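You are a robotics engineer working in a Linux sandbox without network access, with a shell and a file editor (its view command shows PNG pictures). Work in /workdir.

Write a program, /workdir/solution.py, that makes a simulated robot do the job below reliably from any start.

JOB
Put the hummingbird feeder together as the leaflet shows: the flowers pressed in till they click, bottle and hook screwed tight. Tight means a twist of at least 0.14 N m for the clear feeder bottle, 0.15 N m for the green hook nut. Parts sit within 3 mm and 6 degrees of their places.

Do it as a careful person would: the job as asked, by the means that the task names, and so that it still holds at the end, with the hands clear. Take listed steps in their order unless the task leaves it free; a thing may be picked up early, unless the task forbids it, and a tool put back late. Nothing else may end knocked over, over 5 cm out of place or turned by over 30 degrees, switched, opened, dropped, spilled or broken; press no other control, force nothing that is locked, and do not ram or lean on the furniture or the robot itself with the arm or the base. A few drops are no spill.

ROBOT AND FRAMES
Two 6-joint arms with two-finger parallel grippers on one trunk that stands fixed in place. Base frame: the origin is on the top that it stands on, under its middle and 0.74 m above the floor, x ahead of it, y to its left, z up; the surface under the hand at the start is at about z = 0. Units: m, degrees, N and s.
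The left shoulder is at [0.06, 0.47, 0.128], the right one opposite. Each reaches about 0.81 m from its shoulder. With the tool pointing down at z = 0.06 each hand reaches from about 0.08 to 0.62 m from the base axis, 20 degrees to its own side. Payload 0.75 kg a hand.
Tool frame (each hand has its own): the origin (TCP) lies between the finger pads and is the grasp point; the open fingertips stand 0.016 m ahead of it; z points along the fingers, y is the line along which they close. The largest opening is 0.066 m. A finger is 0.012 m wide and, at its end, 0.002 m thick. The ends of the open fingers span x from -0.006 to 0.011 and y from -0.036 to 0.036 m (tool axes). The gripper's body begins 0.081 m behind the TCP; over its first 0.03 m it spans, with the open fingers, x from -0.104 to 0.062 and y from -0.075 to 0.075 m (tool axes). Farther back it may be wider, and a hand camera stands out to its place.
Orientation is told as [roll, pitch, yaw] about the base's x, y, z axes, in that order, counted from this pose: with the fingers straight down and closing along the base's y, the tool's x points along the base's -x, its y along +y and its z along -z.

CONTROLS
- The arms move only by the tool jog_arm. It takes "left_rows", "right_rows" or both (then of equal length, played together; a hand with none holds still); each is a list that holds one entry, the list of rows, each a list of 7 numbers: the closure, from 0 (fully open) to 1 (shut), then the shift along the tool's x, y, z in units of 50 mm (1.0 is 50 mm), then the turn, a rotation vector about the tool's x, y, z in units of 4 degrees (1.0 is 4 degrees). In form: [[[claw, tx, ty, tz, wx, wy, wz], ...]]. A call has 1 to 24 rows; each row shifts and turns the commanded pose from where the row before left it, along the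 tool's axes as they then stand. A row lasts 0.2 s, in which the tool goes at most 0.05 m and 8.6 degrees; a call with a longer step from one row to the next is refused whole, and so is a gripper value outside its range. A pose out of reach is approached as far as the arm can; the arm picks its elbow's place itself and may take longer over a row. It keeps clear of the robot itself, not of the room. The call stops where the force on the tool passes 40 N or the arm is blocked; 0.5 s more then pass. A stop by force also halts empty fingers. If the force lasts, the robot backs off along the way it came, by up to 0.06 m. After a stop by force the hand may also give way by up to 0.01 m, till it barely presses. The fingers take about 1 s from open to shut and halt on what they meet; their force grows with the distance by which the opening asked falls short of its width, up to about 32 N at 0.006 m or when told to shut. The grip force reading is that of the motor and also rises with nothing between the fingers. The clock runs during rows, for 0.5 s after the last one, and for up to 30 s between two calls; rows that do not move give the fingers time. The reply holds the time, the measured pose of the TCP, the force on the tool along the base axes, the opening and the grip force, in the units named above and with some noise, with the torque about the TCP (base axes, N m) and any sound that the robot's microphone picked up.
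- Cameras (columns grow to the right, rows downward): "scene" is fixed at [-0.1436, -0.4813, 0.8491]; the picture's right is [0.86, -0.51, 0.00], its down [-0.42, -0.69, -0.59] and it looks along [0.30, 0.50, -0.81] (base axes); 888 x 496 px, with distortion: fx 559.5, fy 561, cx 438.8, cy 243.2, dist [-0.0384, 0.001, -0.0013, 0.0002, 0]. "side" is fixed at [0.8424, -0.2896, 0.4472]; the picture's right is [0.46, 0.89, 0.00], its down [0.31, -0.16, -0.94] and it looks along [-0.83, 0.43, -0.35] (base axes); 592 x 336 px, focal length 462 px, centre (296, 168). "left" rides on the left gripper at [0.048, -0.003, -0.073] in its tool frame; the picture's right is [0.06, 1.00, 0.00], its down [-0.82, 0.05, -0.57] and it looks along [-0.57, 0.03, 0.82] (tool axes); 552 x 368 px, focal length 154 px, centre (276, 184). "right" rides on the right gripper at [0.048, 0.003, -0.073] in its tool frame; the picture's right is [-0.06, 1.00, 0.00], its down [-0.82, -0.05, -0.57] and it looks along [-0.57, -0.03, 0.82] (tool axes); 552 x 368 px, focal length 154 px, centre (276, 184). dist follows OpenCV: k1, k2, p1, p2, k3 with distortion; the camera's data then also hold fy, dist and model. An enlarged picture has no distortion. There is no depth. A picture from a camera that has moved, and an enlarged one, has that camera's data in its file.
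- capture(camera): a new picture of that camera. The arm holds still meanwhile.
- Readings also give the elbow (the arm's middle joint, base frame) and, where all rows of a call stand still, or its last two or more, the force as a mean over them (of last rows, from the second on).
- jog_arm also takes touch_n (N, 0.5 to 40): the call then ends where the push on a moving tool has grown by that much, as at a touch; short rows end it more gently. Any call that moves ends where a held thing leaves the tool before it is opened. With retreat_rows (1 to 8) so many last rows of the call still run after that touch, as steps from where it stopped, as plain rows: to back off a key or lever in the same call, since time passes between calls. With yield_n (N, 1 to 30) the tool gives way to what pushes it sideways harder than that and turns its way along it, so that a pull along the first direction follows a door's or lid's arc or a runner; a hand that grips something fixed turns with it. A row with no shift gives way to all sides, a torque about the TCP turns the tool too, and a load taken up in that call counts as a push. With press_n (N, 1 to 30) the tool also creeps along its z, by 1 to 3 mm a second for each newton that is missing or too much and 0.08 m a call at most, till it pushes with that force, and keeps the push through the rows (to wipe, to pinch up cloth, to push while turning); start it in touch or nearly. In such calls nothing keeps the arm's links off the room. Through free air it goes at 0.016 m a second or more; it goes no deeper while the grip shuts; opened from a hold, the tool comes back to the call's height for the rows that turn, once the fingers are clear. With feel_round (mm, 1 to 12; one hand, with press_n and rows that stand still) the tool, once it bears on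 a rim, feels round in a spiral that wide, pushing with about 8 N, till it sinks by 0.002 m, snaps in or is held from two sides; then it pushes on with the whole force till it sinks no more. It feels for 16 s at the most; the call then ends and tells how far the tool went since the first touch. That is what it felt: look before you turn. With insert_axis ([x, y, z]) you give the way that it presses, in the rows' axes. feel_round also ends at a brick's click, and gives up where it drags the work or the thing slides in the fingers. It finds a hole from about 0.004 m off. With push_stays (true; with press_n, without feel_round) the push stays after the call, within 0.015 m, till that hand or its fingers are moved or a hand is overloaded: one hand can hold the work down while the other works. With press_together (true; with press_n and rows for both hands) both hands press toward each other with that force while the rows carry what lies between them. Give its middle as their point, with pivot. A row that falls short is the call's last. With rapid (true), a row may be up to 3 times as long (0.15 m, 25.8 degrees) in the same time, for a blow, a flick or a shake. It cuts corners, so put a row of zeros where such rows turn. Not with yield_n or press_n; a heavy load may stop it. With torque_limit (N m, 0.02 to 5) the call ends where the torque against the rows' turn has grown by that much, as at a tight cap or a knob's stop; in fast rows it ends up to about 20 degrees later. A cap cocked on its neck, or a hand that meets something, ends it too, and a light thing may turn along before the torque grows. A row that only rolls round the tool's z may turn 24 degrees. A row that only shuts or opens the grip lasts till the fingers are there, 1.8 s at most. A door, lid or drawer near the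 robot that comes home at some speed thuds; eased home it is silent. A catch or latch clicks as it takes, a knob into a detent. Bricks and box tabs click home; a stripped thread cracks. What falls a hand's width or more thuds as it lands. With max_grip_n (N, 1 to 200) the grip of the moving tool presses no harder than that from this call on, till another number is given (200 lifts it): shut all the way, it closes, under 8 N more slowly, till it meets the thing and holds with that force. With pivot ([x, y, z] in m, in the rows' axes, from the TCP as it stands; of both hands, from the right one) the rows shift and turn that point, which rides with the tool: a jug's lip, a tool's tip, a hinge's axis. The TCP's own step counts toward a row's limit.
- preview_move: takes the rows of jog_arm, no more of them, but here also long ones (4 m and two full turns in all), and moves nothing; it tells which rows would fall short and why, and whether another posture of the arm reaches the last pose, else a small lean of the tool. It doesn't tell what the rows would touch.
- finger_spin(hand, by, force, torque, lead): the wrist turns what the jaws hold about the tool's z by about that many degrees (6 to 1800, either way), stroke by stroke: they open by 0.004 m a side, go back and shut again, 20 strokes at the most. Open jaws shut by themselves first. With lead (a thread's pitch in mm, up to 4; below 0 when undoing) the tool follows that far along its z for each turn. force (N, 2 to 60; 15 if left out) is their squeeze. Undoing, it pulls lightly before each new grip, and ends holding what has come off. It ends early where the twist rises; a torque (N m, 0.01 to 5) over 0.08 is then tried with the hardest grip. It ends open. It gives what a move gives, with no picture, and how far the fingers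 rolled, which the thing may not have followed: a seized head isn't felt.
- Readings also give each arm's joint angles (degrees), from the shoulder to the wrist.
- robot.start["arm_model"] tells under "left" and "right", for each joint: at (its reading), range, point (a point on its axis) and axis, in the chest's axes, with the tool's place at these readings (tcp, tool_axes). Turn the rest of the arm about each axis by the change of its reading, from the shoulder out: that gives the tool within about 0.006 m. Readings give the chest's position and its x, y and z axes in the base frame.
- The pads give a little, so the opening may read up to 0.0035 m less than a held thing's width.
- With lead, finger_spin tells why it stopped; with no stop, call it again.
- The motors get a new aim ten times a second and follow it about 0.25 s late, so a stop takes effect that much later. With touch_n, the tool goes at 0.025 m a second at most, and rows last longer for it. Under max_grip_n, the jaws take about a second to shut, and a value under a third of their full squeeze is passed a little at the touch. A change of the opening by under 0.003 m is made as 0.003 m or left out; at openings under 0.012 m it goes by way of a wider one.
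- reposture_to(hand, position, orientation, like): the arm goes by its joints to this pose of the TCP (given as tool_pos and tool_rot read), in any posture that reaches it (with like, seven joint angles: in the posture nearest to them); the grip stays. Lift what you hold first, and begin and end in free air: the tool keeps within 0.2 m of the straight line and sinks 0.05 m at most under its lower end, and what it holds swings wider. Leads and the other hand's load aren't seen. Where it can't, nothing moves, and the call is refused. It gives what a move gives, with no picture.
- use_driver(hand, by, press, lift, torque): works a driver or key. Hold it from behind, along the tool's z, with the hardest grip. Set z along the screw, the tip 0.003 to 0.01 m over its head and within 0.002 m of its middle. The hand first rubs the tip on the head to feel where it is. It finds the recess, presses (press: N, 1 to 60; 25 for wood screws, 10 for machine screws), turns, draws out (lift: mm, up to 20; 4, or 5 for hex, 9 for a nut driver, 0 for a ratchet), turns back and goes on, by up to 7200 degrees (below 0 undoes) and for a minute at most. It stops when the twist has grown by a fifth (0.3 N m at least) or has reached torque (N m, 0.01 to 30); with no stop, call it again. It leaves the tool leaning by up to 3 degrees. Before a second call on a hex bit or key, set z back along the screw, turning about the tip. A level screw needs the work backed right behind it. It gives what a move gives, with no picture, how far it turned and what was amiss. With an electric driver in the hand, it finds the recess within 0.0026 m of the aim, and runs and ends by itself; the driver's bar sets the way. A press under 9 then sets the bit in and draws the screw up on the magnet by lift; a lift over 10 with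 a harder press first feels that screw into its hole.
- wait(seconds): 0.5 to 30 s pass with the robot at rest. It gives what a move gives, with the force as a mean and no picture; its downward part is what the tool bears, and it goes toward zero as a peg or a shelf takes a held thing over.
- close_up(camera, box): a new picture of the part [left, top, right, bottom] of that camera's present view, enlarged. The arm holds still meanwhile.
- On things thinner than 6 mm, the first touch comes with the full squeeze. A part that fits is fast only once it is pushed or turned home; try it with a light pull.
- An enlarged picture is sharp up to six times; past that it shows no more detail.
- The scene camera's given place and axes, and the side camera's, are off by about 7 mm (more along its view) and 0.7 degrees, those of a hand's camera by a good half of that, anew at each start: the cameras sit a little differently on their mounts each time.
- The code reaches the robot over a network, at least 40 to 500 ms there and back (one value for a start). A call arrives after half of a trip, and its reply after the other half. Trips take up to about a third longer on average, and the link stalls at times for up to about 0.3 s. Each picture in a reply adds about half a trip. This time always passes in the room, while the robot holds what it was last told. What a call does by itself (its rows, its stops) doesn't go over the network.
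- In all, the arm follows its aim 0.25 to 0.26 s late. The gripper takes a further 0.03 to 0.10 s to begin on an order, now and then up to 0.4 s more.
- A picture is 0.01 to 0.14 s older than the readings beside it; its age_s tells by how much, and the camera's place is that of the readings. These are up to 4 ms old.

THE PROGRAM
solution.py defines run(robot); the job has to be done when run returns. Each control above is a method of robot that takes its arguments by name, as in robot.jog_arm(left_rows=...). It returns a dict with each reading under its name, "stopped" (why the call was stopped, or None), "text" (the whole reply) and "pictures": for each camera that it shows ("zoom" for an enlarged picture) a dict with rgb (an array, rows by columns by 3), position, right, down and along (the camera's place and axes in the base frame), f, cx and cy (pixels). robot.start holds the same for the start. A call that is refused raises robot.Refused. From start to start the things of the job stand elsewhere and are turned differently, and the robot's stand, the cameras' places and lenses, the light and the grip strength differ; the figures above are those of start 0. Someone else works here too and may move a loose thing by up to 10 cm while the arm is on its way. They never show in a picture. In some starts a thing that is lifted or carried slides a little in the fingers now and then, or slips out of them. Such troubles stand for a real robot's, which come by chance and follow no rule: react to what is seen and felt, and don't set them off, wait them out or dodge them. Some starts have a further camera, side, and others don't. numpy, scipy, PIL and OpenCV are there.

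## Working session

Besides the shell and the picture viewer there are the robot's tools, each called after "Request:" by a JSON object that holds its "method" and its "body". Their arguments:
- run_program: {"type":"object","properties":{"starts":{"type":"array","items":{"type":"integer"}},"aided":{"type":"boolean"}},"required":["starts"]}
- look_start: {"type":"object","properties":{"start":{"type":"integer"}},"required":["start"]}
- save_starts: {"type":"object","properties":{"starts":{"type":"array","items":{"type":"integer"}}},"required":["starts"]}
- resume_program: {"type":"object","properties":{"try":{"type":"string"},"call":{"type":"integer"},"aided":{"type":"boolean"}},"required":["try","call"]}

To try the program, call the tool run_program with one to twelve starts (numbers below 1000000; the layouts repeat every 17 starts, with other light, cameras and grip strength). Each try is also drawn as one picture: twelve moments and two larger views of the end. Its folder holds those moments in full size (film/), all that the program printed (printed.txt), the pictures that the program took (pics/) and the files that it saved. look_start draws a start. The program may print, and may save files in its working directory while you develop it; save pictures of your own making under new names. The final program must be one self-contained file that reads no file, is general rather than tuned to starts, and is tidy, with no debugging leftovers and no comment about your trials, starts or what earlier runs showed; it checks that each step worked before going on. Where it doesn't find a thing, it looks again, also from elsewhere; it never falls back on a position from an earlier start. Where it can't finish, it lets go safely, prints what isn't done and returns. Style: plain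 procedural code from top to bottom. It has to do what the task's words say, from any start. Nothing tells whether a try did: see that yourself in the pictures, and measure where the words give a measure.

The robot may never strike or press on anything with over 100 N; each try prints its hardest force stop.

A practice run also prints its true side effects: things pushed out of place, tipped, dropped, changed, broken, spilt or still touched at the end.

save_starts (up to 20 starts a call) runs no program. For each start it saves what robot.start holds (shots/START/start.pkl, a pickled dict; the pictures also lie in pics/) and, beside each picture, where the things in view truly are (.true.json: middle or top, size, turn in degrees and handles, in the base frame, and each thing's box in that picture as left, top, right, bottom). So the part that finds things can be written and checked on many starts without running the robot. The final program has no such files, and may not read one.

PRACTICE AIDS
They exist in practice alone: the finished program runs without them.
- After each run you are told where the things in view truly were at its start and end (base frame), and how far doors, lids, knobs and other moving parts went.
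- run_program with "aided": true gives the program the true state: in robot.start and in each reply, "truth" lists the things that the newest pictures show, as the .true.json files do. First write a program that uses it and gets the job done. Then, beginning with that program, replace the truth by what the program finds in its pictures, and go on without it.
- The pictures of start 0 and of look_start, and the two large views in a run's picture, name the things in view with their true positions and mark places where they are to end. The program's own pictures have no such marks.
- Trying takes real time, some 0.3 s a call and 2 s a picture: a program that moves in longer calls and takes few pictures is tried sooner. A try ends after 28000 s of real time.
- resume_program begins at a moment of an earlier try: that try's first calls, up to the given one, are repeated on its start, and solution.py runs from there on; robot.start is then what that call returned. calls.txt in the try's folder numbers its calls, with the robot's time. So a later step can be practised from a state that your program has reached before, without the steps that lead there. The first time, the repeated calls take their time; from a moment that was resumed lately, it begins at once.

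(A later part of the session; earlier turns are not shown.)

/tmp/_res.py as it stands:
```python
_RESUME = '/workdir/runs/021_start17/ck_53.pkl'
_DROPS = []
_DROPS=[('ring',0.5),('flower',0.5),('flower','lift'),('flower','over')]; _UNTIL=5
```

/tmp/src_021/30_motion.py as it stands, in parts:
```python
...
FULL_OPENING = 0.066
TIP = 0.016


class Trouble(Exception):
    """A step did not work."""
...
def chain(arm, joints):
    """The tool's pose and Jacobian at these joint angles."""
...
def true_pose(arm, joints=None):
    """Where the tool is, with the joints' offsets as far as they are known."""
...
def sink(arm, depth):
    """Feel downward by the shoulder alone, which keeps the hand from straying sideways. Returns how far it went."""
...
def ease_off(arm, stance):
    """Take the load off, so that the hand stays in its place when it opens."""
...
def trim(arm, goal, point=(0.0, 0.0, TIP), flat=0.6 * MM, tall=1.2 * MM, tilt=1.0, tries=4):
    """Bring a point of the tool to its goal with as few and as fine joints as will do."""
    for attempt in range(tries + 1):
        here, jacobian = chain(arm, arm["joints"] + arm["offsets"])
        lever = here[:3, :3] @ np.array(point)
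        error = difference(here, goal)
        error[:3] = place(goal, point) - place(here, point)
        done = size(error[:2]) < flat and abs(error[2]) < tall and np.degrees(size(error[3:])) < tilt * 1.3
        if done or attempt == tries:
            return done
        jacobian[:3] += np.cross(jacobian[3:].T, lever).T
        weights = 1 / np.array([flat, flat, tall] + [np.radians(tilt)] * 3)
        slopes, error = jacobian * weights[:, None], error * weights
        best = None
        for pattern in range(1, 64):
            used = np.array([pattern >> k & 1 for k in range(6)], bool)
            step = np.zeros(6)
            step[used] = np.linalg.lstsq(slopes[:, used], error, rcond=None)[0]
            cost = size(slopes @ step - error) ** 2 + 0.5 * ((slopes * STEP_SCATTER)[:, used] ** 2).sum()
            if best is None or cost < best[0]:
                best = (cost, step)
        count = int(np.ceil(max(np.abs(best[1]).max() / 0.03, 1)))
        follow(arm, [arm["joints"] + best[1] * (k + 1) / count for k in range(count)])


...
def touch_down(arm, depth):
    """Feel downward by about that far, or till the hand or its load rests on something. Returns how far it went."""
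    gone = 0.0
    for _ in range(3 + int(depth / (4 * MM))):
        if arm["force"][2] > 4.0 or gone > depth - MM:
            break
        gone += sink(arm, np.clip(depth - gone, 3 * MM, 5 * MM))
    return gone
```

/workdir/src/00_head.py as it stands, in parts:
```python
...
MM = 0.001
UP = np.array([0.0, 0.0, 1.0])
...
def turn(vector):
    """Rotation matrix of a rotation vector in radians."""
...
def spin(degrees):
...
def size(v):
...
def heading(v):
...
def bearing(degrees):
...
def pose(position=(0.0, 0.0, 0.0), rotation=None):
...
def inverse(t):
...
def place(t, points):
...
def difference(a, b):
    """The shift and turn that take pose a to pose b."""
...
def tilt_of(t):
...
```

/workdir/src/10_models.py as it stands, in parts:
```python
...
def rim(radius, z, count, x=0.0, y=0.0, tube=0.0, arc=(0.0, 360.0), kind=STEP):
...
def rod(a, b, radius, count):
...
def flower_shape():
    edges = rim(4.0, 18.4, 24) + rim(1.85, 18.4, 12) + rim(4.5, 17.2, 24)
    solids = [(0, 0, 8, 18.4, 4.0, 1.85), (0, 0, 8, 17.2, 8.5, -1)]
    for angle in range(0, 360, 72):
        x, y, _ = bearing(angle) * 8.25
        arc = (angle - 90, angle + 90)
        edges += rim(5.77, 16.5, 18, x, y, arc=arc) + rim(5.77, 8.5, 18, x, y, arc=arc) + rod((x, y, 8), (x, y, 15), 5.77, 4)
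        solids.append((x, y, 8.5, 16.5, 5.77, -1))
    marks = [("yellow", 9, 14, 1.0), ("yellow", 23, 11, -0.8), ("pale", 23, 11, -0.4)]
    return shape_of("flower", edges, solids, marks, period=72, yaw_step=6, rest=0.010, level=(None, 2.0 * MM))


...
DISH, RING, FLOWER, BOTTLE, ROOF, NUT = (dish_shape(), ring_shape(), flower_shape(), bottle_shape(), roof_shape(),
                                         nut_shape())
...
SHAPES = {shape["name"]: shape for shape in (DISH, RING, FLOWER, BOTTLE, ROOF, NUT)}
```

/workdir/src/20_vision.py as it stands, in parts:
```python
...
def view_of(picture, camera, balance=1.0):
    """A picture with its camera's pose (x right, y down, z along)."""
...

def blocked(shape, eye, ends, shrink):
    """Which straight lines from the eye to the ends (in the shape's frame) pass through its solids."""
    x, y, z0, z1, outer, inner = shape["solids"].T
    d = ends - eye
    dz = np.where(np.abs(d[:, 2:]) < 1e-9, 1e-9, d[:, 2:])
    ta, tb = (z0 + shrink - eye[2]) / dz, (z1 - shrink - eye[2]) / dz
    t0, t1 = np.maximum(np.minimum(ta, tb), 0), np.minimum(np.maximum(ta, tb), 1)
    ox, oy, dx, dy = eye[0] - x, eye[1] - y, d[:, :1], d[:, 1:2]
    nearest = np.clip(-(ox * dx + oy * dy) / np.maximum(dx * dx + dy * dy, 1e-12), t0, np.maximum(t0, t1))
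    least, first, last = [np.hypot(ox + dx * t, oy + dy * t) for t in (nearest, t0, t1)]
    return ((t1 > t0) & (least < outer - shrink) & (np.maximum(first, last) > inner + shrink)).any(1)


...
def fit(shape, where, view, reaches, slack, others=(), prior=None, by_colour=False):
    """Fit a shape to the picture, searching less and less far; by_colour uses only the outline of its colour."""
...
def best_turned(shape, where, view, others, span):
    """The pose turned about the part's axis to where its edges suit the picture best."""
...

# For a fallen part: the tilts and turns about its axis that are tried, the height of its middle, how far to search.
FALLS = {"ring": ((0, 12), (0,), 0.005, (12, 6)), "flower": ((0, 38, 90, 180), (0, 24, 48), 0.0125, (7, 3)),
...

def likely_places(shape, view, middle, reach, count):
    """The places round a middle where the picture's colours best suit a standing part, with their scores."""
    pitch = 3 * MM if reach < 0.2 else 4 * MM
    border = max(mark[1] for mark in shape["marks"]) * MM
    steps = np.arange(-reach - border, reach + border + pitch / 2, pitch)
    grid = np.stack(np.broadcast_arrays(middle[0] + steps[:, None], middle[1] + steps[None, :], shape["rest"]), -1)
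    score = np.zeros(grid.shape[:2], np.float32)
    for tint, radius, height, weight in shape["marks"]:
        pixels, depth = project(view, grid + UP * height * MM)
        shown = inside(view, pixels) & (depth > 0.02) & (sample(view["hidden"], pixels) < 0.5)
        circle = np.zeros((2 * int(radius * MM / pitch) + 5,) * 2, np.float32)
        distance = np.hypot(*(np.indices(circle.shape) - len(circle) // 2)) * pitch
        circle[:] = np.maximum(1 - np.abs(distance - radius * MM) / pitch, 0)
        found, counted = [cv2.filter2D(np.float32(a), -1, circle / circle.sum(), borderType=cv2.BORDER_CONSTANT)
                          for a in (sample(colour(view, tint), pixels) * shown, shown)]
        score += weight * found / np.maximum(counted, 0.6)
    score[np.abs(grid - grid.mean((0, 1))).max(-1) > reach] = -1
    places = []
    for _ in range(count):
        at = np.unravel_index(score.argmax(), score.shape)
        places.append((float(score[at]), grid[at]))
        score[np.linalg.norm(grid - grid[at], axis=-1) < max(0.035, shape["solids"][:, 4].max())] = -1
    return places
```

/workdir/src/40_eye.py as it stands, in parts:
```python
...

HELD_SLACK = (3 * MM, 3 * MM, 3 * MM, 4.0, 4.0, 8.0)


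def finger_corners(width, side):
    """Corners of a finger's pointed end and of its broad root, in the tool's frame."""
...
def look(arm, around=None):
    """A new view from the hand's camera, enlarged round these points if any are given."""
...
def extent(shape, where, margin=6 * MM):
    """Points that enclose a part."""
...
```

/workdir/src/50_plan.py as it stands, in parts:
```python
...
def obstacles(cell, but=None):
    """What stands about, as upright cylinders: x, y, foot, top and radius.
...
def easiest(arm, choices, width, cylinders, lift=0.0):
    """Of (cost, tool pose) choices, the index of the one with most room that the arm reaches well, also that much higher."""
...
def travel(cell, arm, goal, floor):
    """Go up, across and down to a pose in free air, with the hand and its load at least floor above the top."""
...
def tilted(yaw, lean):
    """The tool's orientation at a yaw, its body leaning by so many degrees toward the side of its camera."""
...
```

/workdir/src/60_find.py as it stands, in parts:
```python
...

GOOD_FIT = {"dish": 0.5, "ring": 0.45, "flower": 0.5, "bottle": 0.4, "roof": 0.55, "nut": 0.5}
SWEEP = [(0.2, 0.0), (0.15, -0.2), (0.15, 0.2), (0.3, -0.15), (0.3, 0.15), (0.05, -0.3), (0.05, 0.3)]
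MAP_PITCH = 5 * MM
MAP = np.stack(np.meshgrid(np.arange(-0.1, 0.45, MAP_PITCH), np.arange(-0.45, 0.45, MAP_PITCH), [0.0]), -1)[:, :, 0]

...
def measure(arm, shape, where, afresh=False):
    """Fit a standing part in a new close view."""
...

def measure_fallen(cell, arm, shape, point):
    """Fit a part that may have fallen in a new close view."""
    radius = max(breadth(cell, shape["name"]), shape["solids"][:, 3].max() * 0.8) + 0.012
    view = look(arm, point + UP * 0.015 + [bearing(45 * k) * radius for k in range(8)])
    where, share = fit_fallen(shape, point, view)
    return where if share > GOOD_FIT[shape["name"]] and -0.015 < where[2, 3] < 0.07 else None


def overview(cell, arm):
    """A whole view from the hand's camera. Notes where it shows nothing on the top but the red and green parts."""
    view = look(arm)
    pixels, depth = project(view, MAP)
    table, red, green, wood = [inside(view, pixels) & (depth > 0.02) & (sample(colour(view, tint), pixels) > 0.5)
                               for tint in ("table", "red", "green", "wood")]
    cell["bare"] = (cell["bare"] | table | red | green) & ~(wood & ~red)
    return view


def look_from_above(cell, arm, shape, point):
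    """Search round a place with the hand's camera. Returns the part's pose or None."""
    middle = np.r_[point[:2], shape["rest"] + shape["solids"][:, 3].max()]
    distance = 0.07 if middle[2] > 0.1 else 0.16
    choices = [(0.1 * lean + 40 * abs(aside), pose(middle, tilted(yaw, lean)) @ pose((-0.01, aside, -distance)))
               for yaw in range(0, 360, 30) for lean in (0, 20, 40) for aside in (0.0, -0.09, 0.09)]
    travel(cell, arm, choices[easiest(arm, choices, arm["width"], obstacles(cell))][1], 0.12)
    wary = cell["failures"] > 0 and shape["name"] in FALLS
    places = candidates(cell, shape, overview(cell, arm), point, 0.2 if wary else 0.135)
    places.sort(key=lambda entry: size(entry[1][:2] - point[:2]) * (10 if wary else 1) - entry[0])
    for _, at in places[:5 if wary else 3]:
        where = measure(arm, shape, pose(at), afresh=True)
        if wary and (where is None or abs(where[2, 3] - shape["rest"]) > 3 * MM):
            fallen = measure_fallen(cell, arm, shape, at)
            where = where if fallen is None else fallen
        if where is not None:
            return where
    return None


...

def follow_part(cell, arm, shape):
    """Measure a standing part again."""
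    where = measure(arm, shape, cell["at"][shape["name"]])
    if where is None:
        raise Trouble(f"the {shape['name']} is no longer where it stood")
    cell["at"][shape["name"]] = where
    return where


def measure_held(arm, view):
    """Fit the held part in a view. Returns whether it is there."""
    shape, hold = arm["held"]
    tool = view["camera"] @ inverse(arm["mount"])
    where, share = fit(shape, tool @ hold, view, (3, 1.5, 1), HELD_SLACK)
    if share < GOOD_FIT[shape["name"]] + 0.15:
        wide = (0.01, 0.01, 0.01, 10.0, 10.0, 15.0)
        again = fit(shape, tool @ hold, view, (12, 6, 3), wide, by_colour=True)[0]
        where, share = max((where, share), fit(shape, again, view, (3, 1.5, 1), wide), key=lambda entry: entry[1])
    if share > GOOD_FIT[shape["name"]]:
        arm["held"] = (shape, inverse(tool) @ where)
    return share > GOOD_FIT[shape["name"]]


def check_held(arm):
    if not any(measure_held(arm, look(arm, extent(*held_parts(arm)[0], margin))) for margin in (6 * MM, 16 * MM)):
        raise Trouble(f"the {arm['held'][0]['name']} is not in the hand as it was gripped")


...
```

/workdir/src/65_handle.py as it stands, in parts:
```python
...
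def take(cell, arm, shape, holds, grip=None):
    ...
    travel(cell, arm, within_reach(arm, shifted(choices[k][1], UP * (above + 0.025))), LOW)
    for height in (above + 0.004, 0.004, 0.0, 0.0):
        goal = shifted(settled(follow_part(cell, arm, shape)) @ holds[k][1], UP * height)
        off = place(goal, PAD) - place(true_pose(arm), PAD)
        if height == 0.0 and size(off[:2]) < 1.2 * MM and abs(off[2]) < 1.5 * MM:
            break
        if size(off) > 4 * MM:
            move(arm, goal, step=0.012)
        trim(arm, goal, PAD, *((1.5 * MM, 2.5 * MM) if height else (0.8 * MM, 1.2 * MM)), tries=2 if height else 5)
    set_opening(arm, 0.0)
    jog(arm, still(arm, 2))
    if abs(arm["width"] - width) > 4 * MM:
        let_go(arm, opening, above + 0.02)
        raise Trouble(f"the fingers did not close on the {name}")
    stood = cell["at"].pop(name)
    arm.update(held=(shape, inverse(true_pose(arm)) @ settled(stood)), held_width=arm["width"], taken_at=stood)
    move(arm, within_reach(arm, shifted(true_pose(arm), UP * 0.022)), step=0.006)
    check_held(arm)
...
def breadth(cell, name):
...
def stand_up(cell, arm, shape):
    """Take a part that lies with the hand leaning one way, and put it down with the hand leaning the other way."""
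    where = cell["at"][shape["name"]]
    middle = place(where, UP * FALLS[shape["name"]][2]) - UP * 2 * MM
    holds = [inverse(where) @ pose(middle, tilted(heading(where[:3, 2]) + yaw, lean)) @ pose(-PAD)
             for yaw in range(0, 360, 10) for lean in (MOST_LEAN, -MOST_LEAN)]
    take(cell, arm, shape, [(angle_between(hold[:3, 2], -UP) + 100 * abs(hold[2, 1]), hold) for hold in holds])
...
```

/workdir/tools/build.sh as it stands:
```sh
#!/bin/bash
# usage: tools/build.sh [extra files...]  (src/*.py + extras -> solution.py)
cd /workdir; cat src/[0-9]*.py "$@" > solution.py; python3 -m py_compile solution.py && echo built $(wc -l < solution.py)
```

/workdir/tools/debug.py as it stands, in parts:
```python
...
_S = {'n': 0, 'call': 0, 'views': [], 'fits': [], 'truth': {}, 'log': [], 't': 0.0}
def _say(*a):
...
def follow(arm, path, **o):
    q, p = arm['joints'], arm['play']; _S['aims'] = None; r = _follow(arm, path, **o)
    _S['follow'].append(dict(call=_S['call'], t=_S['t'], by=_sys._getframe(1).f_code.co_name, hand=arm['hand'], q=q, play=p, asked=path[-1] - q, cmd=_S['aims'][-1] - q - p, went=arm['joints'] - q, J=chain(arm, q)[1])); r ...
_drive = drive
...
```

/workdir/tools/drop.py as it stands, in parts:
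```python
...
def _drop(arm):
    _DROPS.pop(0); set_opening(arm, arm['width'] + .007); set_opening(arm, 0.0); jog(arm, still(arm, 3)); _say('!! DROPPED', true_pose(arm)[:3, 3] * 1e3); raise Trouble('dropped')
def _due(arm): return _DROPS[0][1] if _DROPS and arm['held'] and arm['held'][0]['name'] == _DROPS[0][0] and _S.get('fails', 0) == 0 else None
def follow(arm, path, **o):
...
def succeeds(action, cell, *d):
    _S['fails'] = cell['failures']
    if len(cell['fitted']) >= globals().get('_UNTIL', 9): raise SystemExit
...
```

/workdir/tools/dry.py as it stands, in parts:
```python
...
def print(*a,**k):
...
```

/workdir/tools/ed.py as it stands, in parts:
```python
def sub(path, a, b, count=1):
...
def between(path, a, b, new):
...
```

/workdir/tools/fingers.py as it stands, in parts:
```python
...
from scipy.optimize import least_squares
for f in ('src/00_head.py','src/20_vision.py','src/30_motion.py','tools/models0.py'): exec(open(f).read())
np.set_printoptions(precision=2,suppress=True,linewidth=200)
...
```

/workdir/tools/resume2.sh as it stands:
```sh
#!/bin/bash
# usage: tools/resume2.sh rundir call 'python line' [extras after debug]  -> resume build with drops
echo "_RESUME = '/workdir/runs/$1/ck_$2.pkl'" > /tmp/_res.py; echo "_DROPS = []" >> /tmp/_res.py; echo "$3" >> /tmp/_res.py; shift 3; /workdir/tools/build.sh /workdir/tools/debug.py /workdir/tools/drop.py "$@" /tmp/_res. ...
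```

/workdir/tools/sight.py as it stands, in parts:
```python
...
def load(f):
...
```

```bash
cd /workdir && python3 - <<'E'
import pickle, numpy as np
np.set_printoptions(precision=2, suppress=True, linewidth=200)
F=pickle.load(open('runs/024_start17/follow.pkl','rb'))
for f in F:
    if 62<f['call']<73 or 88<f['call']<95: print(f['call'],f['by'],'asked',np.degrees(f['asked']),'went',np.degrees(f['went']),'play',np.degrees(f['play']),'| dz',(f['J']@f['asked'])[:3]*1e3,(f['J']@f['went'])[:3]*1e3)
E
grep -h "stopped: stopped" runs/02[01]*/log.txt | grep -v torque | cut -c1-150
```

```text
63 follow asked [-0.01  2.96  1.98 -0.5  -5.06  0.24] went [-0.06  3.1   1.8  -0.86 -4.78  0.63] play [ 0.06  0.62  0.28  0.09 -0.16  0.1 ] | dz [  1.85  -0.47 -19.86] [  3.01  -0.21 -19.69]
65 follow asked [ 0.39  2.18  1.93  0.12 -4.49  0.97] went [ 0.41  2.04  2.23  0.31 -4.68  1.14] play [ 0.12  0.62  0.28 -0.14 -0.16  0.1 ] | dz [ -1.96   0.77 -16.05] [ -2.78   1.8  -16.68]
67 follow asked [ 0.25  1.11 -0.1  -0.54 -0.9  -0.26] went [ 0.55  0.87  0.15 -0.49 -0.56  0.21] play [ 0.12  0.66  0.28  0.03 -0.13  0.1 ] | dz [ 0.72 -1.62 -3.91] [-1.13  0.56 -3.94]
68 follow asked [-0.33  0.    0.    0.   -0.69 -0.55] went [-0.05  0.06 -0.07  0.04  0.1  -0.08] play [ 0.12  0.82 -0.28 -0.14 -0.16 -0.1 ] | dz [ 1.83 -2.04  0.06] [ 0.1  0.  -0. ]
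69 follow asked [ 0.    0.    0.   -0.44 -0.69  0.09] went [ 0.01 -0.02  0.05 -0.05 -0.13  0.24] play [-0.12  0.76 -0.21 -0.14 -0.16 -0.1 ] | dz [ 1.55 -2.11  0.05] [ 0.1 -0.1 -0.1]
70 follow asked [ 0.    0.    0.   -0.4  -0.65 -0.13] went [ 0.29 -0.05  0.05 -0.45 -0.11 -1.38] play [-0.12  0.78 -0.26 -0.14 -0.16  0.1 ] | dz [ 1.44 -1.98  0.05] [-0.1  -0.09 -0.  ]
89 follow asked [ 0.17  1.34  0.14 -0.59 -0.54  0.27] went [ 0.34  1.19  0.4  -0.83 -0.4   0.54] play [-0.   -0.82  0.28 -0.1  -0.16  0.1 ] | dz [ 0.28  1.67 -6.8 ] [-0.42  3.68 -7.16]
90 follow asked [ 0.    0.    0.    0.   -0.56  0.  ] went [-0.02 -0.05  0.07  0.04 -0.11 -0.04] play [ 0.12  0.82  0.28 -0.14 -0.16  0.1 ] | dz [ 0.43 -1.9   0.05] [-0. -0. -0.]
91 follow asked [ 0.    0.    0.    0.   -0.55  0.  ] went [-0.09 -0.06  0.08  0.04 -0.11 -0.12] play [ 0.12  0.82  0.21 -0.14 -0.16  0.1 ] | dz [ 0.43 -1.87  0.05] [ 0.3  0.1 -0. ]
92 follow asked [ 0.    0.    0.    0.   -0.55  0.08] went [ 0.06 -0.07  0.09 -0.12 -0.14  0.24] play [ 0.12  0.82  0.14 -0.14 -0.16  0.1 ] | dz [ 0.43 -1.86  0.06] [ 0.  0. -0.]
93 follow asked [ 0.    0.    0.    0.07 -0.53 -0.08] went [-0.  0.  0.  0. -0. -0.] play [ 0.06  0.82  0.05 -0.02 -0.16  0.1 ] | dz [ 0.26 -1.85  0.06] [ 0.  0. -0.]
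94 follow asked [ 0.    0.    0.    0.07 -0.53 -0.08] went [-0.19 -0.23  0.28  0.32 -0.51 -0.23] play [ 0.06  0.82  0.05  0.14 -0.16 -0.1 ] | dz [ 0.26 -1.85  0.06] [ 0.19 -0.2   0.09]
[12 18s]   CALL jog_arm {} stopped: stopped in row 17 (right hand): the arm was blocked (hand on something outside); the commanded pose is now the mea
[26 35s]   CALL jog_arm {} stopped: stopped in row 17 (right hand): the arm was blocked (hand on something outside); the commanded pose is now the mea
[40 51s]   CALL jog_arm {} stopped: stopped in row 17 (right hand): the arm was blocked (hand on something outside); the commanded pose is now the mea
[54 68s]   CALL jog_arm {} stopped: stopped in row 17 (right hand): the arm was blocked (hand on something outside); the commanded pose is now the mea
[68 85s]   CALL jog_arm {} stopped: stopped in row 17 (right hand): the arm was blocked; the commanded pose is now the measured one F [-2.9, 1.8, -1.5
[104 144s]   CALL jog_arm {} stopped: stopped in row 3 (left hand): the held thing left the tool; the commanded pose is now the measured one F [-0.1, 
[37 60s]   CALL jog_arm {} stopped: stopped in row 7 (left hand): the held thing left the tool; the commanded pose is now the measured one F [0.0, 0.6
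```

```bash
cd /workdir && cat tools/ed.py && python3 - <<'E'
import sys; sys.path.insert(0,'tools')
from ed import *
sub('src/30_motion.py','''    """Bring a point of the tool to its goal with as few and as fine joints as will do."""''','''    """Bring a point of the tool to its goal with as few and as fine joints as will do. It gives up at a touch."""''')
sub('src/30_motion.py','''        if done or attempt == tries:
            return done
''','''        if done or attempt == tries or arm["force"][2] > TOUCH:
            return done
''')
sub('src/30_motion.py','''TIP = 0.016
''','''TIP = 0.016
TOUCH = 6.0
''')
sub('src/30_motion.py','''    gone = 0.0
    for _ in range(3 + int(depth / (4 * MM))):
        if arm["force"][2] > 4.0 or gone > depth - MM:
            break
        gone += sink(arm, np.clip(depth - gone, 3 * MM, 5 * MM))
    return gone
''','''    gone, more = 0.0, 0.0
    for _ in range(3 + int(depth / (4 * MM))):
        if arm["force"][2] > 4.0 or gone > depth - MM:
            break
        went = sink(arm, np.clip(depth - gone, 3 * MM, 5 * MM) + more)
        gone, more = gone + went, (more + 1.2 * MM) * (went < MM)
    return gone
''')
sub('src/65_handle.py','''tries=2 if height else 5)
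''','''tries=2 if height else 4)
        if height == 0.0 and arm["force"][2] > TOUCH:
            ease_off(arm, true_pose(arm))
            break
''')
sub('tools/debug.py',"J=chain(arm, q)[1])); return r","J=chain(arm, q)[1], F=arm['force']))\n    if arm['force'][2] > 5: _say('   TOUCHED', _sys._getframe(1).f_code.co_name, _sys._getframe(3).f_code.co_name, arm['force'])\n    return r")
sub('tools/drop.py',"and _S.get('fails', 0) == 0 else None","and _S.get('nfit') != _S.get('dropped_at') else None")
sub('tools/drop.py',"    _DROPS.pop(0);","    _S['dropped_at'] = _S['nfit']; _DROPS.pop(0);")
sub('tools/drop.py',"_S['fails'] = cell['failures']","_S['nfit'] = len(cell['fitted'])")
E
tools/resume2.sh 021_start17 53 "_DROPS=[('ring',0.5),('flower',0.5),('flower','lift'),('flower','over')]; _UNTIL=5"
```

```text
def sub(path, a, b, count=1):
    path = '/workdir/' + path; s = open(path).read(); assert a in s, (path, a[:60]); open(path, 'w').write(s.replace(a, b, count))
def between(path, a, b, new):
    path = '/workdir/' + path; s = open(path).read(); i = s.index(a); j = s.index(b, i + 1) if b else len(s); open(path, 'w').write(s[:i] + new + s[j:])
built 2064
```

Request:
{"method": "resume_program", "body": {"try": "021_start17", "call": 53, "aided": true}}

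```text
start 17: the program ran to its end; ended at 312 s after 170 calls; force stops 0; side effects: none; picture: runs/025_start17/film.png
truly, at the start (base frame, m): red feeder dish middle [0.17, 0.014, 0.02], turned -99.0 degrees; green perch ring middle [0.043, 0.22, 0.006], turned -77.0 degrees; red feeder roof middle [0.229, 0.209, 0.017], turned -92.0 degrees; yellow feeder flower middle [0.016, -0.122, 0.019], turned -85.0 degrees; yellow feeder flower middle [0.021, -0.182, 0.019], turned -85.0 degrees; yellow feeder flower middle [0.075, -0.117, 0.019], turned -85.0 degrees; yellow feeder flower middle [0.08, -0.177, 0.019], turned -85.0 degrees; clear feeder bottle middle [0.057, -0.248, 0.086], turned -85.0 degrees; green hook nut middle [0.15, -0.093, 0.026], turned -113.0 degrees; leaflet middle [0.449, 0.256, 0.133], turned -80.0 degrees; drying board middle [0.051, -0.183, 0.009], turned -85.0 degrees
truly, at the end (base frame, m): red feeder dish middle [0.168, 0.014, 0.02], turned -99.0 degrees; green perch ring middle [0.167, 0.014, 0.012], turned -99.0 degrees; red feeder roof middle [0.229, 0.209, 0.017], turned -92.0 degrees; yellow feeder flower middle [0.015, -0.122, 0.019], turned -85.0 degrees; yellow feeder flower middle [0.02, -0.182, 0.019], turned -85.0 degrees; yellow feeder flower middle [0.136, -0.077, 0.012], turned -140.0 degrees; yellow feeder flower middle [0.08, -0.177, 0.019], turned -85.0 degrees; clear feeder bottle middle [0.057, -0.248, 0.086], turned -85.0 degrees; green hook nut middle [0.155, -0.162, 0.026], turned -150.0 degrees; leaflet middle [0.449, 0.256, 0.133], turned -80.0 degrees; drying board middle [0.051, -0.183, 0.009], turned -85.0 degrees
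Trouble: dropped.
Trouble: dropped.
Trouble: the flower is no longer where it stood.
Trouble: the flower is no longer where it stood.
Trouble: there is no room to grip the flower.
Trouble: the flower is no longer where it stood.
Trouble: the flower is no longer where it stood.
Not fitted: flower, flower, flower, flower, bottle, roof, nut.
calls 223 views 59 clock 312.3
```

```bash
cd /workdir && grep -nE 'DROPPED|GATED|SHORT|TROUBLE|TRUTH|TOUCHED|== |fit flower' runs/025_start17/log.txt | cut -c1-150 | sed -n 14,140p
```

```text
14:[54 76s]    TRUTH drying board [  51. -183.    9.] yaw -85.0 tilt 0
15:[55 79s] == look_from_above  left ring
18:[59 85s] == take  left ring
26:[71 100s]    TRUTH green perch ring [ 42. 225.  29.] yaw -78.0 tilt 1
29:[72 100s] == carry_over  left
30:[73 102s]    TRUTH green perch ring [ 84. 149.  76.] yaw -85.0 tilt 1
31:[74 103s]    TRUTH green perch ring [ 86. 149.   6.] yaw -86.0 tilt 0
32:[76 105s] !! DROPPED [157.  173.7  87.1]
33:[76 105s] !! TROUBLE in carry_over dropped
34:[76 105s] !! TROUBLE in put_ring dropped
35:[76 105s] == recover 
36:[76 105s] == get_clear 
37:[77 106s] == let_go left
38:[79 109s] == find  dish left
39:[79 109s] == look_from_above  left dish
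43:[82 111s] == put_ring 
44:[82 111s] == find_to_take  ring
45:[82 111s] == find  ring
46:[82 111s] == look_from_above  left ring
49:[85 116s] == take  left ring
55:[93 126s]    TOUCHED follow trim [-1.4  0.3  6.3]
58:[97 132s]    TRUTH green perch ring [ 87. 153.  28.] yaw -85.0 tilt 0
60:[98 132s] == carry_over  left
61:[99 136s]    TRUTH green perch ring [171.  18.  64.] yaw -99.0 tilt 1
65:[101 137s]    TRUTH green perch ring [170.  12.  49.] yaw -99.0 tilt 0
70:[104 140s]    TRUTH green perch ring [168.  16.  36.] yaw -100.0 tilt 0
75:[107 143s]    TRUTH green perch ring [170.  14.  23.] yaw -99.0 tilt 0
80:[109 145s]    TRUTH green perch ring [171.  14.  14.] yaw -99.0 tilt 0
99:[126 164s] == let_go left
103:[129 167s] == put_flower 
104:[129 167s] == find_to_take  flower
105:[129 167s] == find  flower
106:[131 176s] == look_from_above  right flower
107:[134 182s] v26 fit flower 0.93 moved [ 0.6  0.5 -0.6] [-0.  -0.  -0.3] at [  62.6 -112.5    9.4] tilt 0.0
108:[134 182s] v26 fit flower 0.92 moved [ 0.6  0.5 -0.6] [0.  0.  1.2] at [  62.6 -112.5    9.4] tilt 0.0
109:[134 182s] == take  right flower
110:[137 186s] v27 fit flower 0.98 moved [ 1.7 -0.7 -0.6] [-0.1 -0.  -0.2] at [  64.3 -112.9    9.2] tilt 0.1
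112:[141 190s] v28 fit flower 0.98 moved [ 0.3 -0.3 -0.1] [-0.1 -0.  -0. ] at [  64.6 -112.9    9.6] tilt 0.1
114:[144 193s] v29 fit flower 0.97 moved [ 0.3  0.2 -0.2] [-0.1 -0.1 -0.1] at [  65.  -112.6    9.5] tilt 0.2
115:[145 195s]    TOUCHED follow take [-0.3 -0.9  7.1]
118:[149 200s]    TRUTH yellow feeder flower [  74. -117.   39.] yaw -85.0 tilt 0
119:[150 200s] v30 fit flower 0.97 moved [-1.9  0.1 -0. ] [ 0.3 -0.4  0.2] at [  63.1 -112.3   30.6] tilt 0.8
120:[150 200s] == carry_over  right
121:[151 202s]    TRUTH yellow feeder flower [120. -71.  51.] yaw -89.0 tilt 0
122:[152 203s]    TRUTH yellow feeder flower [138. -75.  13.] yaw -140.0 tilt 90
123:[154 206s] !! DROPPED [109.6 -61.5  67.4]
124:[154 206s] !! TROUBLE in carry_over dropped
125:[154 206s] !! TROUBLE in put_flower dropped
126:[154 206s] == recover 
127:[154 206s] == get_clear 
128:[155 207s] == let_go right
129:[157 210s] == find  dish right
130:[157 210s] == look_from_above  right dish
133:[160 214s] == put_flower 
134:[160 214s] == find_to_take  flower
135:[160 214s] == find  flower
136:[160 214s] == look_from_above  right flower
137:[163 216s] v34 fit flower 0.28 moved [ 2.5 -0.1  0.6] [-0.  -0.   0.8] at [123.5 -75.4  10.6] tilt 0.0
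138:[163 216s] v34 fit flower 0.25 moved [2.2 0.1 0.5] [-0.  -0.   5.1] at [123.3 -75.2  10.5] tilt 0.0
139:[163 216s] v34 fit flower 0.26 moved [-1.3  5.   0.3] [ 0.  -0.   7.2] at [123.7 -75.3  10.3] tilt 0.0
140:[163 216s] == measure_fallen  right flower
141:[164 216s] v35 fit flower 0.65 moved [0.2 0.1 1.3] [-3.5  4.9 -0.9] at [115.  -67.   18.8] tilt 81.9
142:[164 216s] v35 fit flower 0.62 moved [ 0.1 -0.   1.1] [ 1.  -1.4 -1.3] at [114.9 -67.4  17.9] tilt 81.5
143:[164 216s] v35 fit flower 0.57 moved [0.1 0.2 1.3] [ 1.4  3.2 -2. ] at [114.3 -67.6  18. ] tilt 84.5
144:[164 216s] v35 fit flower 0.58 moved [ 1.7 -1.  -7.5] [-1.3  2.2 -0.4] at [116.7 -68.1   9.7] tilt 82.4
145:[164 216s] v35 fit flower 0.63 moved [-0.1  0.3  2.2] [-1.8  0.6 -2.8] at [114.  -67.8  18.9] tilt 81.1
146:[164 216s] v35 fit flower 0.54 moved [-0.   0.5  3. ] [-0.5  0.1 -1.4] at [114.9 -66.6  20.8] tilt 81.6
147:[164 216s] v35 fit flower 0.60 moved [-1.1  0.1  4.6] [-4.   3.1 -2.5] at [131.3 -85.5  22.6] tilt 98.3
148:[164 216s] v35 fit flower 0.55 moved [-1.   0.   2.4] [ 1.3  2.7 -1.7] at [129.9 -86.5  21.3] tilt 94.4
149:[164 216s] v35 fit flower 0.52 moved [-0.8  0.1  4. ] [-1.   3.5 -2.9] at [131.2 -85.6  22.8] tilt 96.0
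150:[164 216s] v35 fit flower 0.61 moved [-0.4  0.2  3.3] [-3.9  2.6 -0.8] at [131.3 -85.5  22.8] tilt 98.2
151:[164 216s] v35 fit flower 0.52 moved [-0.5  0.4  4. ] [-0.8  3.1 -1.3] at [131.1 -85.6  23.2] tilt 96.3
152:[164 216s] v35 fit flower 0.56 moved [-1.5  0.   3.1] [ 1.1  3.1 -3.2] at [129.9 -86.5  21.3] tilt 94.3
153:[164 216s] == stand_up  right flower
154:[164 216s] == take  right flower
155:[167 225s] v36 fit flower 0.27 moved [ 3.5  5.1 -0.7] [ 0.  -0.1 -3.3] at [118.5 -61.9  18.1] tilt 81.8
156:[167 225s] v36 fit flower 0.34 moved [ 18.  -12.5  -1. ] [-0.  -0.1  3.4] at [133.  -79.5  17.8] tilt 0.1
157:[167 225s] v36 fit flower 0.44 moved [-2.4  3.  -2.3] [-0.   0.1  1.3] at [131.6 -77.9   7.7] tilt 0.1
158:[167 225s] !! TROUBLE in take the flower is no longer where it stood
159:[167 225s] !! TROUBLE in stand_up the flower is no longer where it stood
160:[167 225s] !! TROUBLE in find_to_take the flower is no longer where it stood
161:[167 225s] !! TROUBLE in put_flower the flower is no longer where it stood
162:[167 225s] == recover 
163:[167 225s] == get_clear 
164:[170 229s] == find  dish right
165:[170 229s] == look_from_above  right dish
168:[173 233s] == put_flower 
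169:[173 233s] == find_to_take  flower
170:[173 233s] == find  flower
171:[173 233s] == look_from_above  right flower
172:[176 236s] v40 fit flower 0.25 moved [0.8 0.  0. ] [-0.   0.  -0.2] at [124.8 -73.9  10. ] tilt 0.0
173:[176 236s] v40 fit flower 0.24 moved [0.8 0.1 0.4] [ 0.   0.  -0.8] at [124.8 -73.8  10.4] tilt 0.0
174:[176 236s] v40 fit flower 0.25 moved [-0.3  5.1  0.1] [-0.   0.  -0.9] at [124.7 -73.9  10.1] tilt 0.0
175:[176 236s] == measure_fallen  right flower
176:[177 236s] v41 fit flower 0.74 moved [ 1.9  0.9 13.2] [-0.6  0.9 -0.7] at [135.2 -83.1  35. ] tilt 89.1
177:[177 236s] v41 fit flower 0.74 moved [ 2.1  1.1 13.6] [-0.9  0.9  0.2] at [135.3 -83.1  35.4] tilt 89.0
178:[177 236s] v41 fit flower 0.52 moved [-0.3 -0.8 -1.1] [-3.2  2.7 -0.6] at [132.1 -85.6  19.9] tilt 89.6
179:[177 236s] v41 fit flower 0.76 moved [ 2.4  1.1 16.1] [ 0.2 -0.4 -0.9] at [135.  -83.5  37.9] tilt 88.8
180:[177 236s] v41 fit flower 0.76 moved [ 2.5  1.2 15.8] [-0.2 -0.6  0. ] at [135.  -83.5  38. ] tilt 88.8
181:[177 236s] v41 fit flower 0.57 moved [-0.6 -1.  -4.7] [-1.8  1.8 -1.7] at [131.9 -85.7  15.4] tilt 89.4
182:[177 236s] v41 fit flower 0.67 moved [ 1.6  0.7 10.2] [-1.5  1.1  0.1] at [118.4 -64.3  33.3] tilt 91.4
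183:[177 236s] v41 fit flower 0.63 moved [ 1.8  0.9 11.3] [-0.2  1.5 -0.9] at [118.2 -64.4  32.4] tilt 91.3
184:[177 236s] v41 fit flower 0.68 moved [ 1.9  0.9 12. ] [-0.  -0.6  0.1] at [117.7 -64.9  34.4] tilt 91.9
185:[177 236s] v41 fit flower 0.67 moved [ 2.2  1.1 12.9] [ 0.4  0.2 -1. ] at [117.7 -64.9  34.3] tilt 91.9
186:[177 236s] v41 fit flower 0.62 moved [ 0.4 -0.3  7.4] [-4.1  3.5 -0.6] at [115.8 -66.3  26.8] tilt 90.4
187:[177 236s] v41 fit flower 0.63 moved [ 0.3 -0.5  8.7] [-5.   4.1  0.6] at [116.  -66.2  30.2] tilt 91.1
188:[177 236s] == stand_up  right flower
189:[177 236s] == take  right flower
190:[181 249s] v42 fit flower 0.06 moved [-0.9 -1.3  0.3] [-0.  0.  4.] at [134.1 -84.8  38.2] tilt 88.8
191:[181 249s] v42 fit flower 0.00 moved [0. 0. 0.] [ 0.  0. -0.] at [135.  -83.5  37.9] tilt 0.0
192:[181 249s] v42 fit flower 0.35 moved [ 1.8 -3.  -2.2] [-0.1  0.   1.7] at [119.8 -70.6   7.8] tilt 0.1
193:[181 249s] !! TROUBLE in take the flower is no longer where it stood
194:[181 249s] !! TROUBLE in stand_up the flower is no longer where it stood
195:[181 249s] !! TROUBLE in find_to_take the flower is no longer where it stood
196:[181 249s] !! TROUBLE in put_flower the flower is no longer where it stood
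197:[181 249s] == recover 
198:[181 249s] == get_clear 
199:[184 253s] == find  dish right
200:[184 253s] == look_from_above  right dish
203:[187 256s] == put_flower 
204:[187 256s] == find_to_take  flower
205:[187 256s] == find  flower
206:[187 256s] == look_from_above  right flower
207:[190 259s] v46 fit flower 0.28 moved [ 1.1 -1.2  0.1] [-0.   0.   1.3] at [125.1 -75.7  10.1] tilt 0.0
208:[190 259s] v46 fit flower 0.27 moved [ 1.  -1.   0.1] [-0.   0.  -1.1] at [125.  -75.6  10.1] tilt 0.0
209:[190 259s] v46 fit flower 0.27 moved [0.1 3.9 0.1] [-0.   0.  -1.2] at [125.  -75.6  10.1] tilt 0.0
210:[190 259s] == measure_fallen  right flower
```

```bash
cd /workdir && cat tools/show.py | head -30; python3 tools/show.py 025_start17 3 33r 35 36r 41 42r 40r
```

```text
# usage: show.py rundir cols view numbers...   -> pics/a.png with fit overlays
exec(open('/workdir/tools/dev.py').read())
V=pickle.load(open('/workdir/runs/'+sys.argv[1].replace('runs/','')+'/views.pkl','rb')); ims=[]
for n in sys.argv[3:]:
    e=V[int(n.rstrip('r'))-1]; v=view_of(e['pic'],e['camera'],e['balance']); v['hidden']=np.unpackbits(e['hidden']).reshape(v['hidden'].shape).astype(np.float32)
    img=cv2.resize(e['pic']['rgb'],None,fx=1.5,fy=1.5,interpolation=cv2.INTER_CUBIC); best={}
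    for f in e['fits']:
        if f[0] not in best or f[3]>best[f[0]][3]: best[f[0]]=f
    if not n.endswith('r'):
        for f in best.values(): draw((len(f)>6 and f[6]) or SHAPES[f[0]],f[2],v,img,others=[(SHAPES[a],b) for a,b in f[4]])
    cv2.putText(img,f"v{n} c{e['call']} "+' '.join(f'{f[0]} {f[3]:.2f}' for f in best.values()),(5,22),0,.7,(255,255,0),2); ims.append(img)
c=int(sys.argv[2]); sheet(ims,'/workdir/pics/a.png',c,min(700,1500//c))
```

View /workdir/pics/a.png

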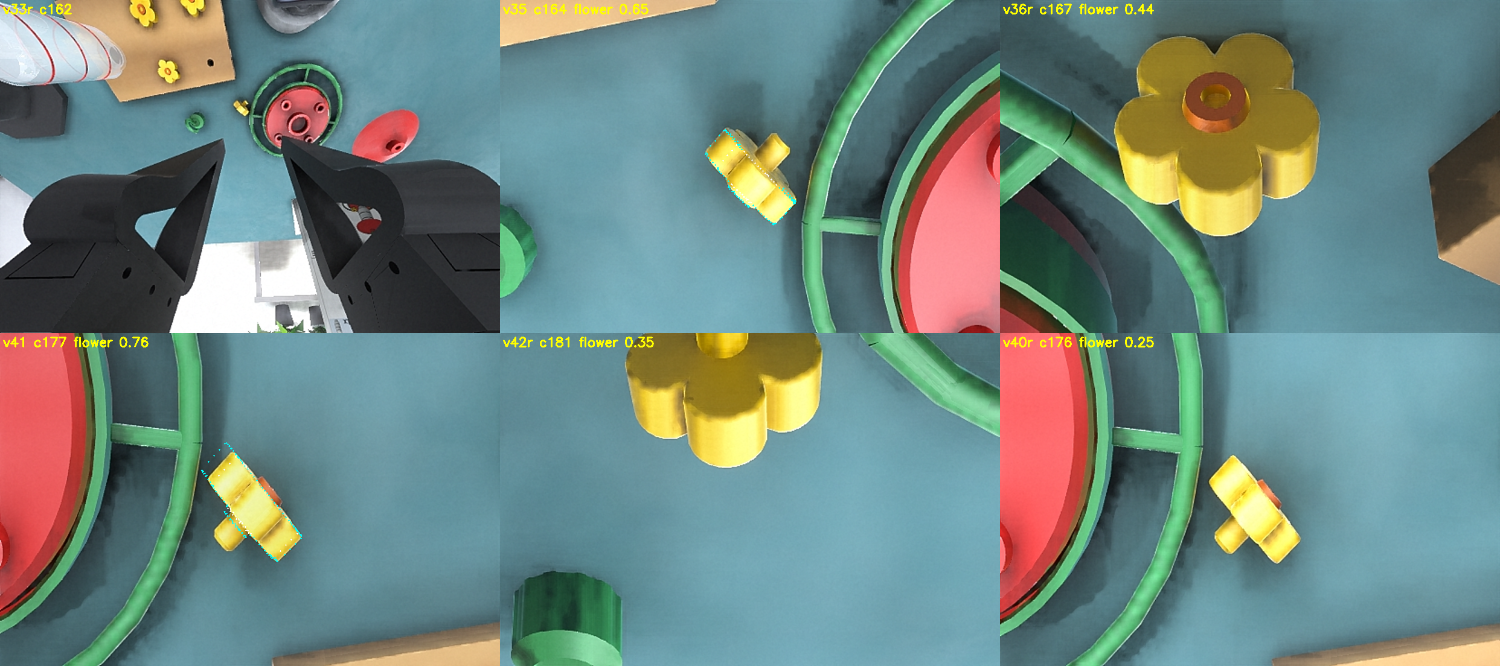

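```bash
cd /workdir && python3 - <<'E'
import sys; sys.path.insert(0,'tools')
from ed import *
sub('src/10_models.py','''    edges = rim(4.0, 18.4, 24) + rim(1.85, 18.4, 12) + rim(4.5, 17.2, 24)
    solids = [(0, 0, 8, 18.4, 4.0, 1.85), (0, 0, 8, 17.2, 8.5, -1)]
''','''    edges = rim(4.0, 18.4, 24) + rim(1.85, 18.4, 12) + rim(4.5, 17.2, 24) + rim(3, 0, 16) + rod((0, 0, 1), (0, 0, 8), 4, 7)
    solids = [(0, 0, 8, 18.4, 4.0, 1.85), (0, 0, 8, 17.2, 8.5, -1), (0, 0, 0, 8, 3, -1), (0, 0, 1, 8, 4, -1)]
''')
between('src/20_vision.py','# For a fallen part:','def likely_places','''def fit_loosely(shape, where, view):
    """Fit a part that may have slid or tipped a little. Returns its pose, or None if it is not there."""
    found, share = fit(shape, where, view, (3, 1.5, 1), (3 * MM, 3 * MM, 3 * MM, 4.0, 4.0, 8.0))
    if share < GOOD_FIT[shape["name"]] + 0.15:
        wide = (0.01, 0.01, 0.01, 10.0, 10.0, 15.0)
        again = fit(shape, where, view, (12, 6, 3), wide, by_colour=True)[0]
        found, share = max((found, share), fit(shape, again, view, (3, 1.5, 1), wide), key=lambda entry: entry[1])
    return found if share > GOOD_FIT[shape["name"]] else None


# For a fallen part: the tilts and turns about its axis that are tried, the height of its middle, how far to search.
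FALLS = {"ring": ((0, 12), (0,), 0.005, (12, 6)), "flower": ((0, 38, 90, 180), (0, 18, 36, 54), 0.0125, (9, 4, 2)),
         "bottle": ((90,), (0,), 0.08, (30, 15, 6)), "roof": ((0, 15), (0,), 0.01, (14, 6)),
         "nut": ((0, 103), (0, 90, 180, 270), 0.009, (12, 5))}


def middle_of(shape, where):
    return place(where, UP * FALLS[shape["name"]][2])


def fit_fallen(shape, middle, view):
    """Fit a part that may lie any way round with its middle at about that point."""
    tilts, turns, height, reaches = FALLS[shape["name"]]
    slack = (0.03, 0.03, 0.008, 12, 12, 15)
    starts = [pose(middle, spin(way) @ turn([0, np.radians(tilt), 0]) @ spin(own)) @ pose(-UP * height)
              for tilt in tilts for own in turns for way in range(0, 360 if 0 < tilt < 180 else 30, 30)]
    rough = sorted((fit(shape, start, view, reaches, slack, by_colour=True) for start in starts), key=lambda entry: -entry[1])
    rough = [best_turned(shape, where, view, (), 45) if shape is RING else where for where, _ in rough[:16]]
    return max((fit(shape, where, view, (3, 2, 1.2, 1), slack) for where in rough), key=lambda entry: entry[1])


''')
sub('src/20_vision.py','''def blocked(shape, eye''','''GOOD_FIT = {"dish": 0.5, "ring": 0.45, "flower": 0.5, "bottle": 0.4, "roof": 0.55, "nut": 0.5}


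def blocked(shape, eye''')
sub('src/60_find.py','''GOOD_FIT = {"dish": 0.5, "ring": 0.45, "flower": 0.5, "bottle": 0.4, "roof": 0.55, "nut": 0.5}
''','')
sub('src/40_eye.py','''HELD_SLACK = (3 * MM, 3 * MM, 3 * MM, 4.0, 4.0, 8.0)


''','')
between('src/60_find.py','def measure_fallen','def overview','''def hover(cell, arm, point, distance):
    """Bring the hand's camera over a point, the fingers that far from it."""
    choices = [(0.1 * lean + 40 * abs(aside), pose(point, tilted(yaw, lean)) @ pose((-0.01, aside, -distance)))
               for yaw in range(0, 360, 30) for lean in (0, 20, 40) for aside in (0.0, -0.09, 0.09)]
    travel(cell, arm, choices[easiest(arm, choices, arm["width"], obstacles(cell))][1], min(0.12, distance + 0.05))


def measure_fallen(cell, arm, shape, point):
    """Fit a part that may have fallen, from here and again from nearer. Returns its pose or None."""
    radius = max(breadth(cell, shape["name"]), shape["solids"][:, 3].max() * 0.8) + 0.012
    middle = point + UP * min(FALLS[shape["name"]][2], 0.022)
    for nearer in (False, True):
        if nearer:
            hover(cell, arm, middle, 0.03 + radius)
        where, share = fit_fallen(shape, middle, look(arm, middle + [bearing(45 * k) * radius for k in range(8)]))
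        middle = middle_of(shape, where)
        if share < GOOD_FIT[shape["name"]] - 0.1 * (not nearer) or not -0.01 < middle[2] < 0.07:
            return None
    return where


''')
between('src/60_find.py','''    middle = np.r_[point[:2], shape["rest"]''','''    wary =''','''    top = shape["rest"] + shape["solids"][:, 3].max()
    hover(cell, arm, np.r_[point[:2], top], 0.07 if top > 0.1 else 0.16)
''')
between('src/60_find.py','def follow_part','def check_held','''def follow_part(cell, arm, shape):
    """Measure a part on the top again."""
    where = cell["at"][shape["name"]]
    if tilt_of(where) > 5 or abs(where[2, 3] - shape["rest"]) > 6 * MM:
        where = fit_loosely(shape, where, look(arm, extent(shape, where, 12 * MM)))
    else:
        where = measure(arm, shape, where)
    if where is None:
        raise Trouble(f"the {shape['name']} is no longer where it stood")
    cell["at"][shape["name"]] = where
    return where


def measure_held(arm, view):
    """Fit the held part in a view. Returns whether it is there."""
    shape, hold = arm["held"]
    tool = view["camera"] @ inverse(arm["mount"])
    where = fit_loosely(shape, tool @ hold, view)
    if where is not None:
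        arm["held"] = (shape, inverse(tool) @ where)
    return where is not None


''')
sub('src/65_handle.py','''place(where, UP * FALLS[shape["name"]][2]) - UP * 2 * MM''','''middle_of(shape, where) - UP * 2 * MM''')
E
cat tools/dev.py | head -20; cat > /tmp/t1.py <<'E'
exec(open('/workdir/tools/dev.py').read())
import time
V=pickle.load(open('/workdir/runs/025_start17/views.pkl','rb'))
def vw(n):
    e=V[n-1]; v=view_of(e['pic'],e['camera'],e['balance']); v['hidden']=np.unpackbits(e['hidden']).reshape(v['hidden'].shape).astype(np.float32); return v
for n,m in ((35,[.122,-.075,.0225]),(41,[.125,-.075,.0225]),(36,[.126,-.077,.02])):
    t=time.time(); w,s=fit_fallen(FLOWER,np.array(m),vw(n)); print(n,round(s,2),(middle_of(FLOWER,w)*1e3).round(1),round(tilt_of(w)),round(heading(w[:3,2])),round(time.time()-t,1))
# regression on standing/held flower fits
import glob
for r in ('021_start17','021_start10','021_start13'):
    V=pickle.load(open(f'/workdir/runs/{r}/views.pkl','rb')); d=[]
    for e in V:
        F=[f for f in e['fits'] if f[0]=='flower' and f[3]>.6]
        if F:
            f=max(F,key=lambda f:f[3]); v=vw(e['n']); w,s=fit(FLOWER,f[2],v,(2,1.2,1),f[5],[(SHAPES[a],b) for a,b in f[4]],prior=f[1] if size(difference(f[1],f[2])[3:])<.1 else None); d.append((s-f[3],size(w[:3,3]-f[2][:3,3])*1e3))
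    d=np.array(d); print(r,len(d),d.mean(0).round(3),d.min(0).round(2),d.max(0).round(2))
E
python3 /tmp/t1.py
```

```text
import pickle,json,glob,sys,os
for _f in sorted(glob.glob('/workdir/src/[0-9]*.py')): exec(compile(open(_f).read(),_f,'exec'))
np.set_printoptions(precision=2,suppress=True,linewidth=200)
def draw(shape,where,view,img=None,col=(255,255,255),others=(),k=1.5):
    if img is None: img=cv2.resize(np.clip(view['rgb'],0,255).astype(np.uint8),None,fx=k,fy=k,interpolation=cv2.INTER_CUBIC)
    e=outline(shape,where,view,others); px=project(view,place(where,e['points']))[0]
    for q,sd,kd in zip(px,e['side'],e['kind']): cv2.circle(img,(int((q[0]+.5)*k),int((q[1]+.5)*k)),1,(0,255,255) if sd else (0,0,255) if kd else col,-1)
    return img
def sheet(ims,path,cols=3,w=600):
    ims=[cv2.resize(i,(w,int(w*2/3))) if abs(i.shape[1]/i.shape[0]-1.5)<.02 else np.vstack([cv2.resize(i,(w,int(w*i.shape[0]/i.shape[1]))),np.zeros((int(w*2/3)-int(w*i.shape[0]/i.shape[1]),w,3),np.uint8)]) for i in ims]
    while len(ims)%cols: ims.append(ims[0]*0)
    cv2.imwrite(path,np.vstack([np.hstack(ims[i:i+cols]) for i in range(0,len(ims),cols)])[...,::-1])
SH={'dish':DISH,'ring':RING,'flower':FLOWER,'bottle':BOTTLE,'roof':ROOF,'nut':NUT}
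def kind_of(name):
    for k in ('dish','ring','flower','bottle','roof','nut'):
        if k in name and 'board' not in name and 'leaflet' not in name: return k
def truth_of(s):
    T=[]
    for f in sorted(glob.glob(f'/workdir/shots/{s}/pics/*.true.json')):
        j=json.load(open(f))
35 0.69 [122.9 -76.1  21.9] 82 -48 2.5
41 0.65 [125.  -74.7  22.3] 89 -49 2.5
36 0.97 [127.7 -74.1  13.8] 91 -50 3.1
021_start17 55 [-0.    0.03] [-0.01  0.  ] [0.   0.46]
021_start10 54 [-0.    0.03] [-0.02  0.  ] [0.01 0.27]
021_start13 45 [0.   0.04] [-0.01  0.  ] [0.01 0.24]
```

```bash
cd /workdir && tools/resume2.sh 021_start17 102 "_DROPS=[('flower',0.5),('flower','lift'),('flower','over'),('flower',0.97)]; _UNTIL=5"; cat > tools/ev.sh <<'E'
#!/bin/bash
# usage: ev.sh rundir [from line] -> events incl. drops
grep -nE 'DROPPED|GATED|SHORT|!! TROUBLE in (put_[a-z]+|recover|survey)|TRUTH.*tilt ([2-9][0-9]?|1[0-9]+)$|TOUCHED|== (put|stand|measure_f|move|press)|INSPECT' /workdir/runs/$1/log.txt | sed -e 's/array//' -e 's/  */ /g' -e 's/== //' -e 's/yellow feeder //' -e 's/!! TROUBLE in//' -e 's/ [0-9]*s\]/]/' | tail -n +${2:-1} | cut -c1-${W:-100} | tr '\n' ';'; echo
E
chmod +x tools/ev.sh
```

```text
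built 2087
```

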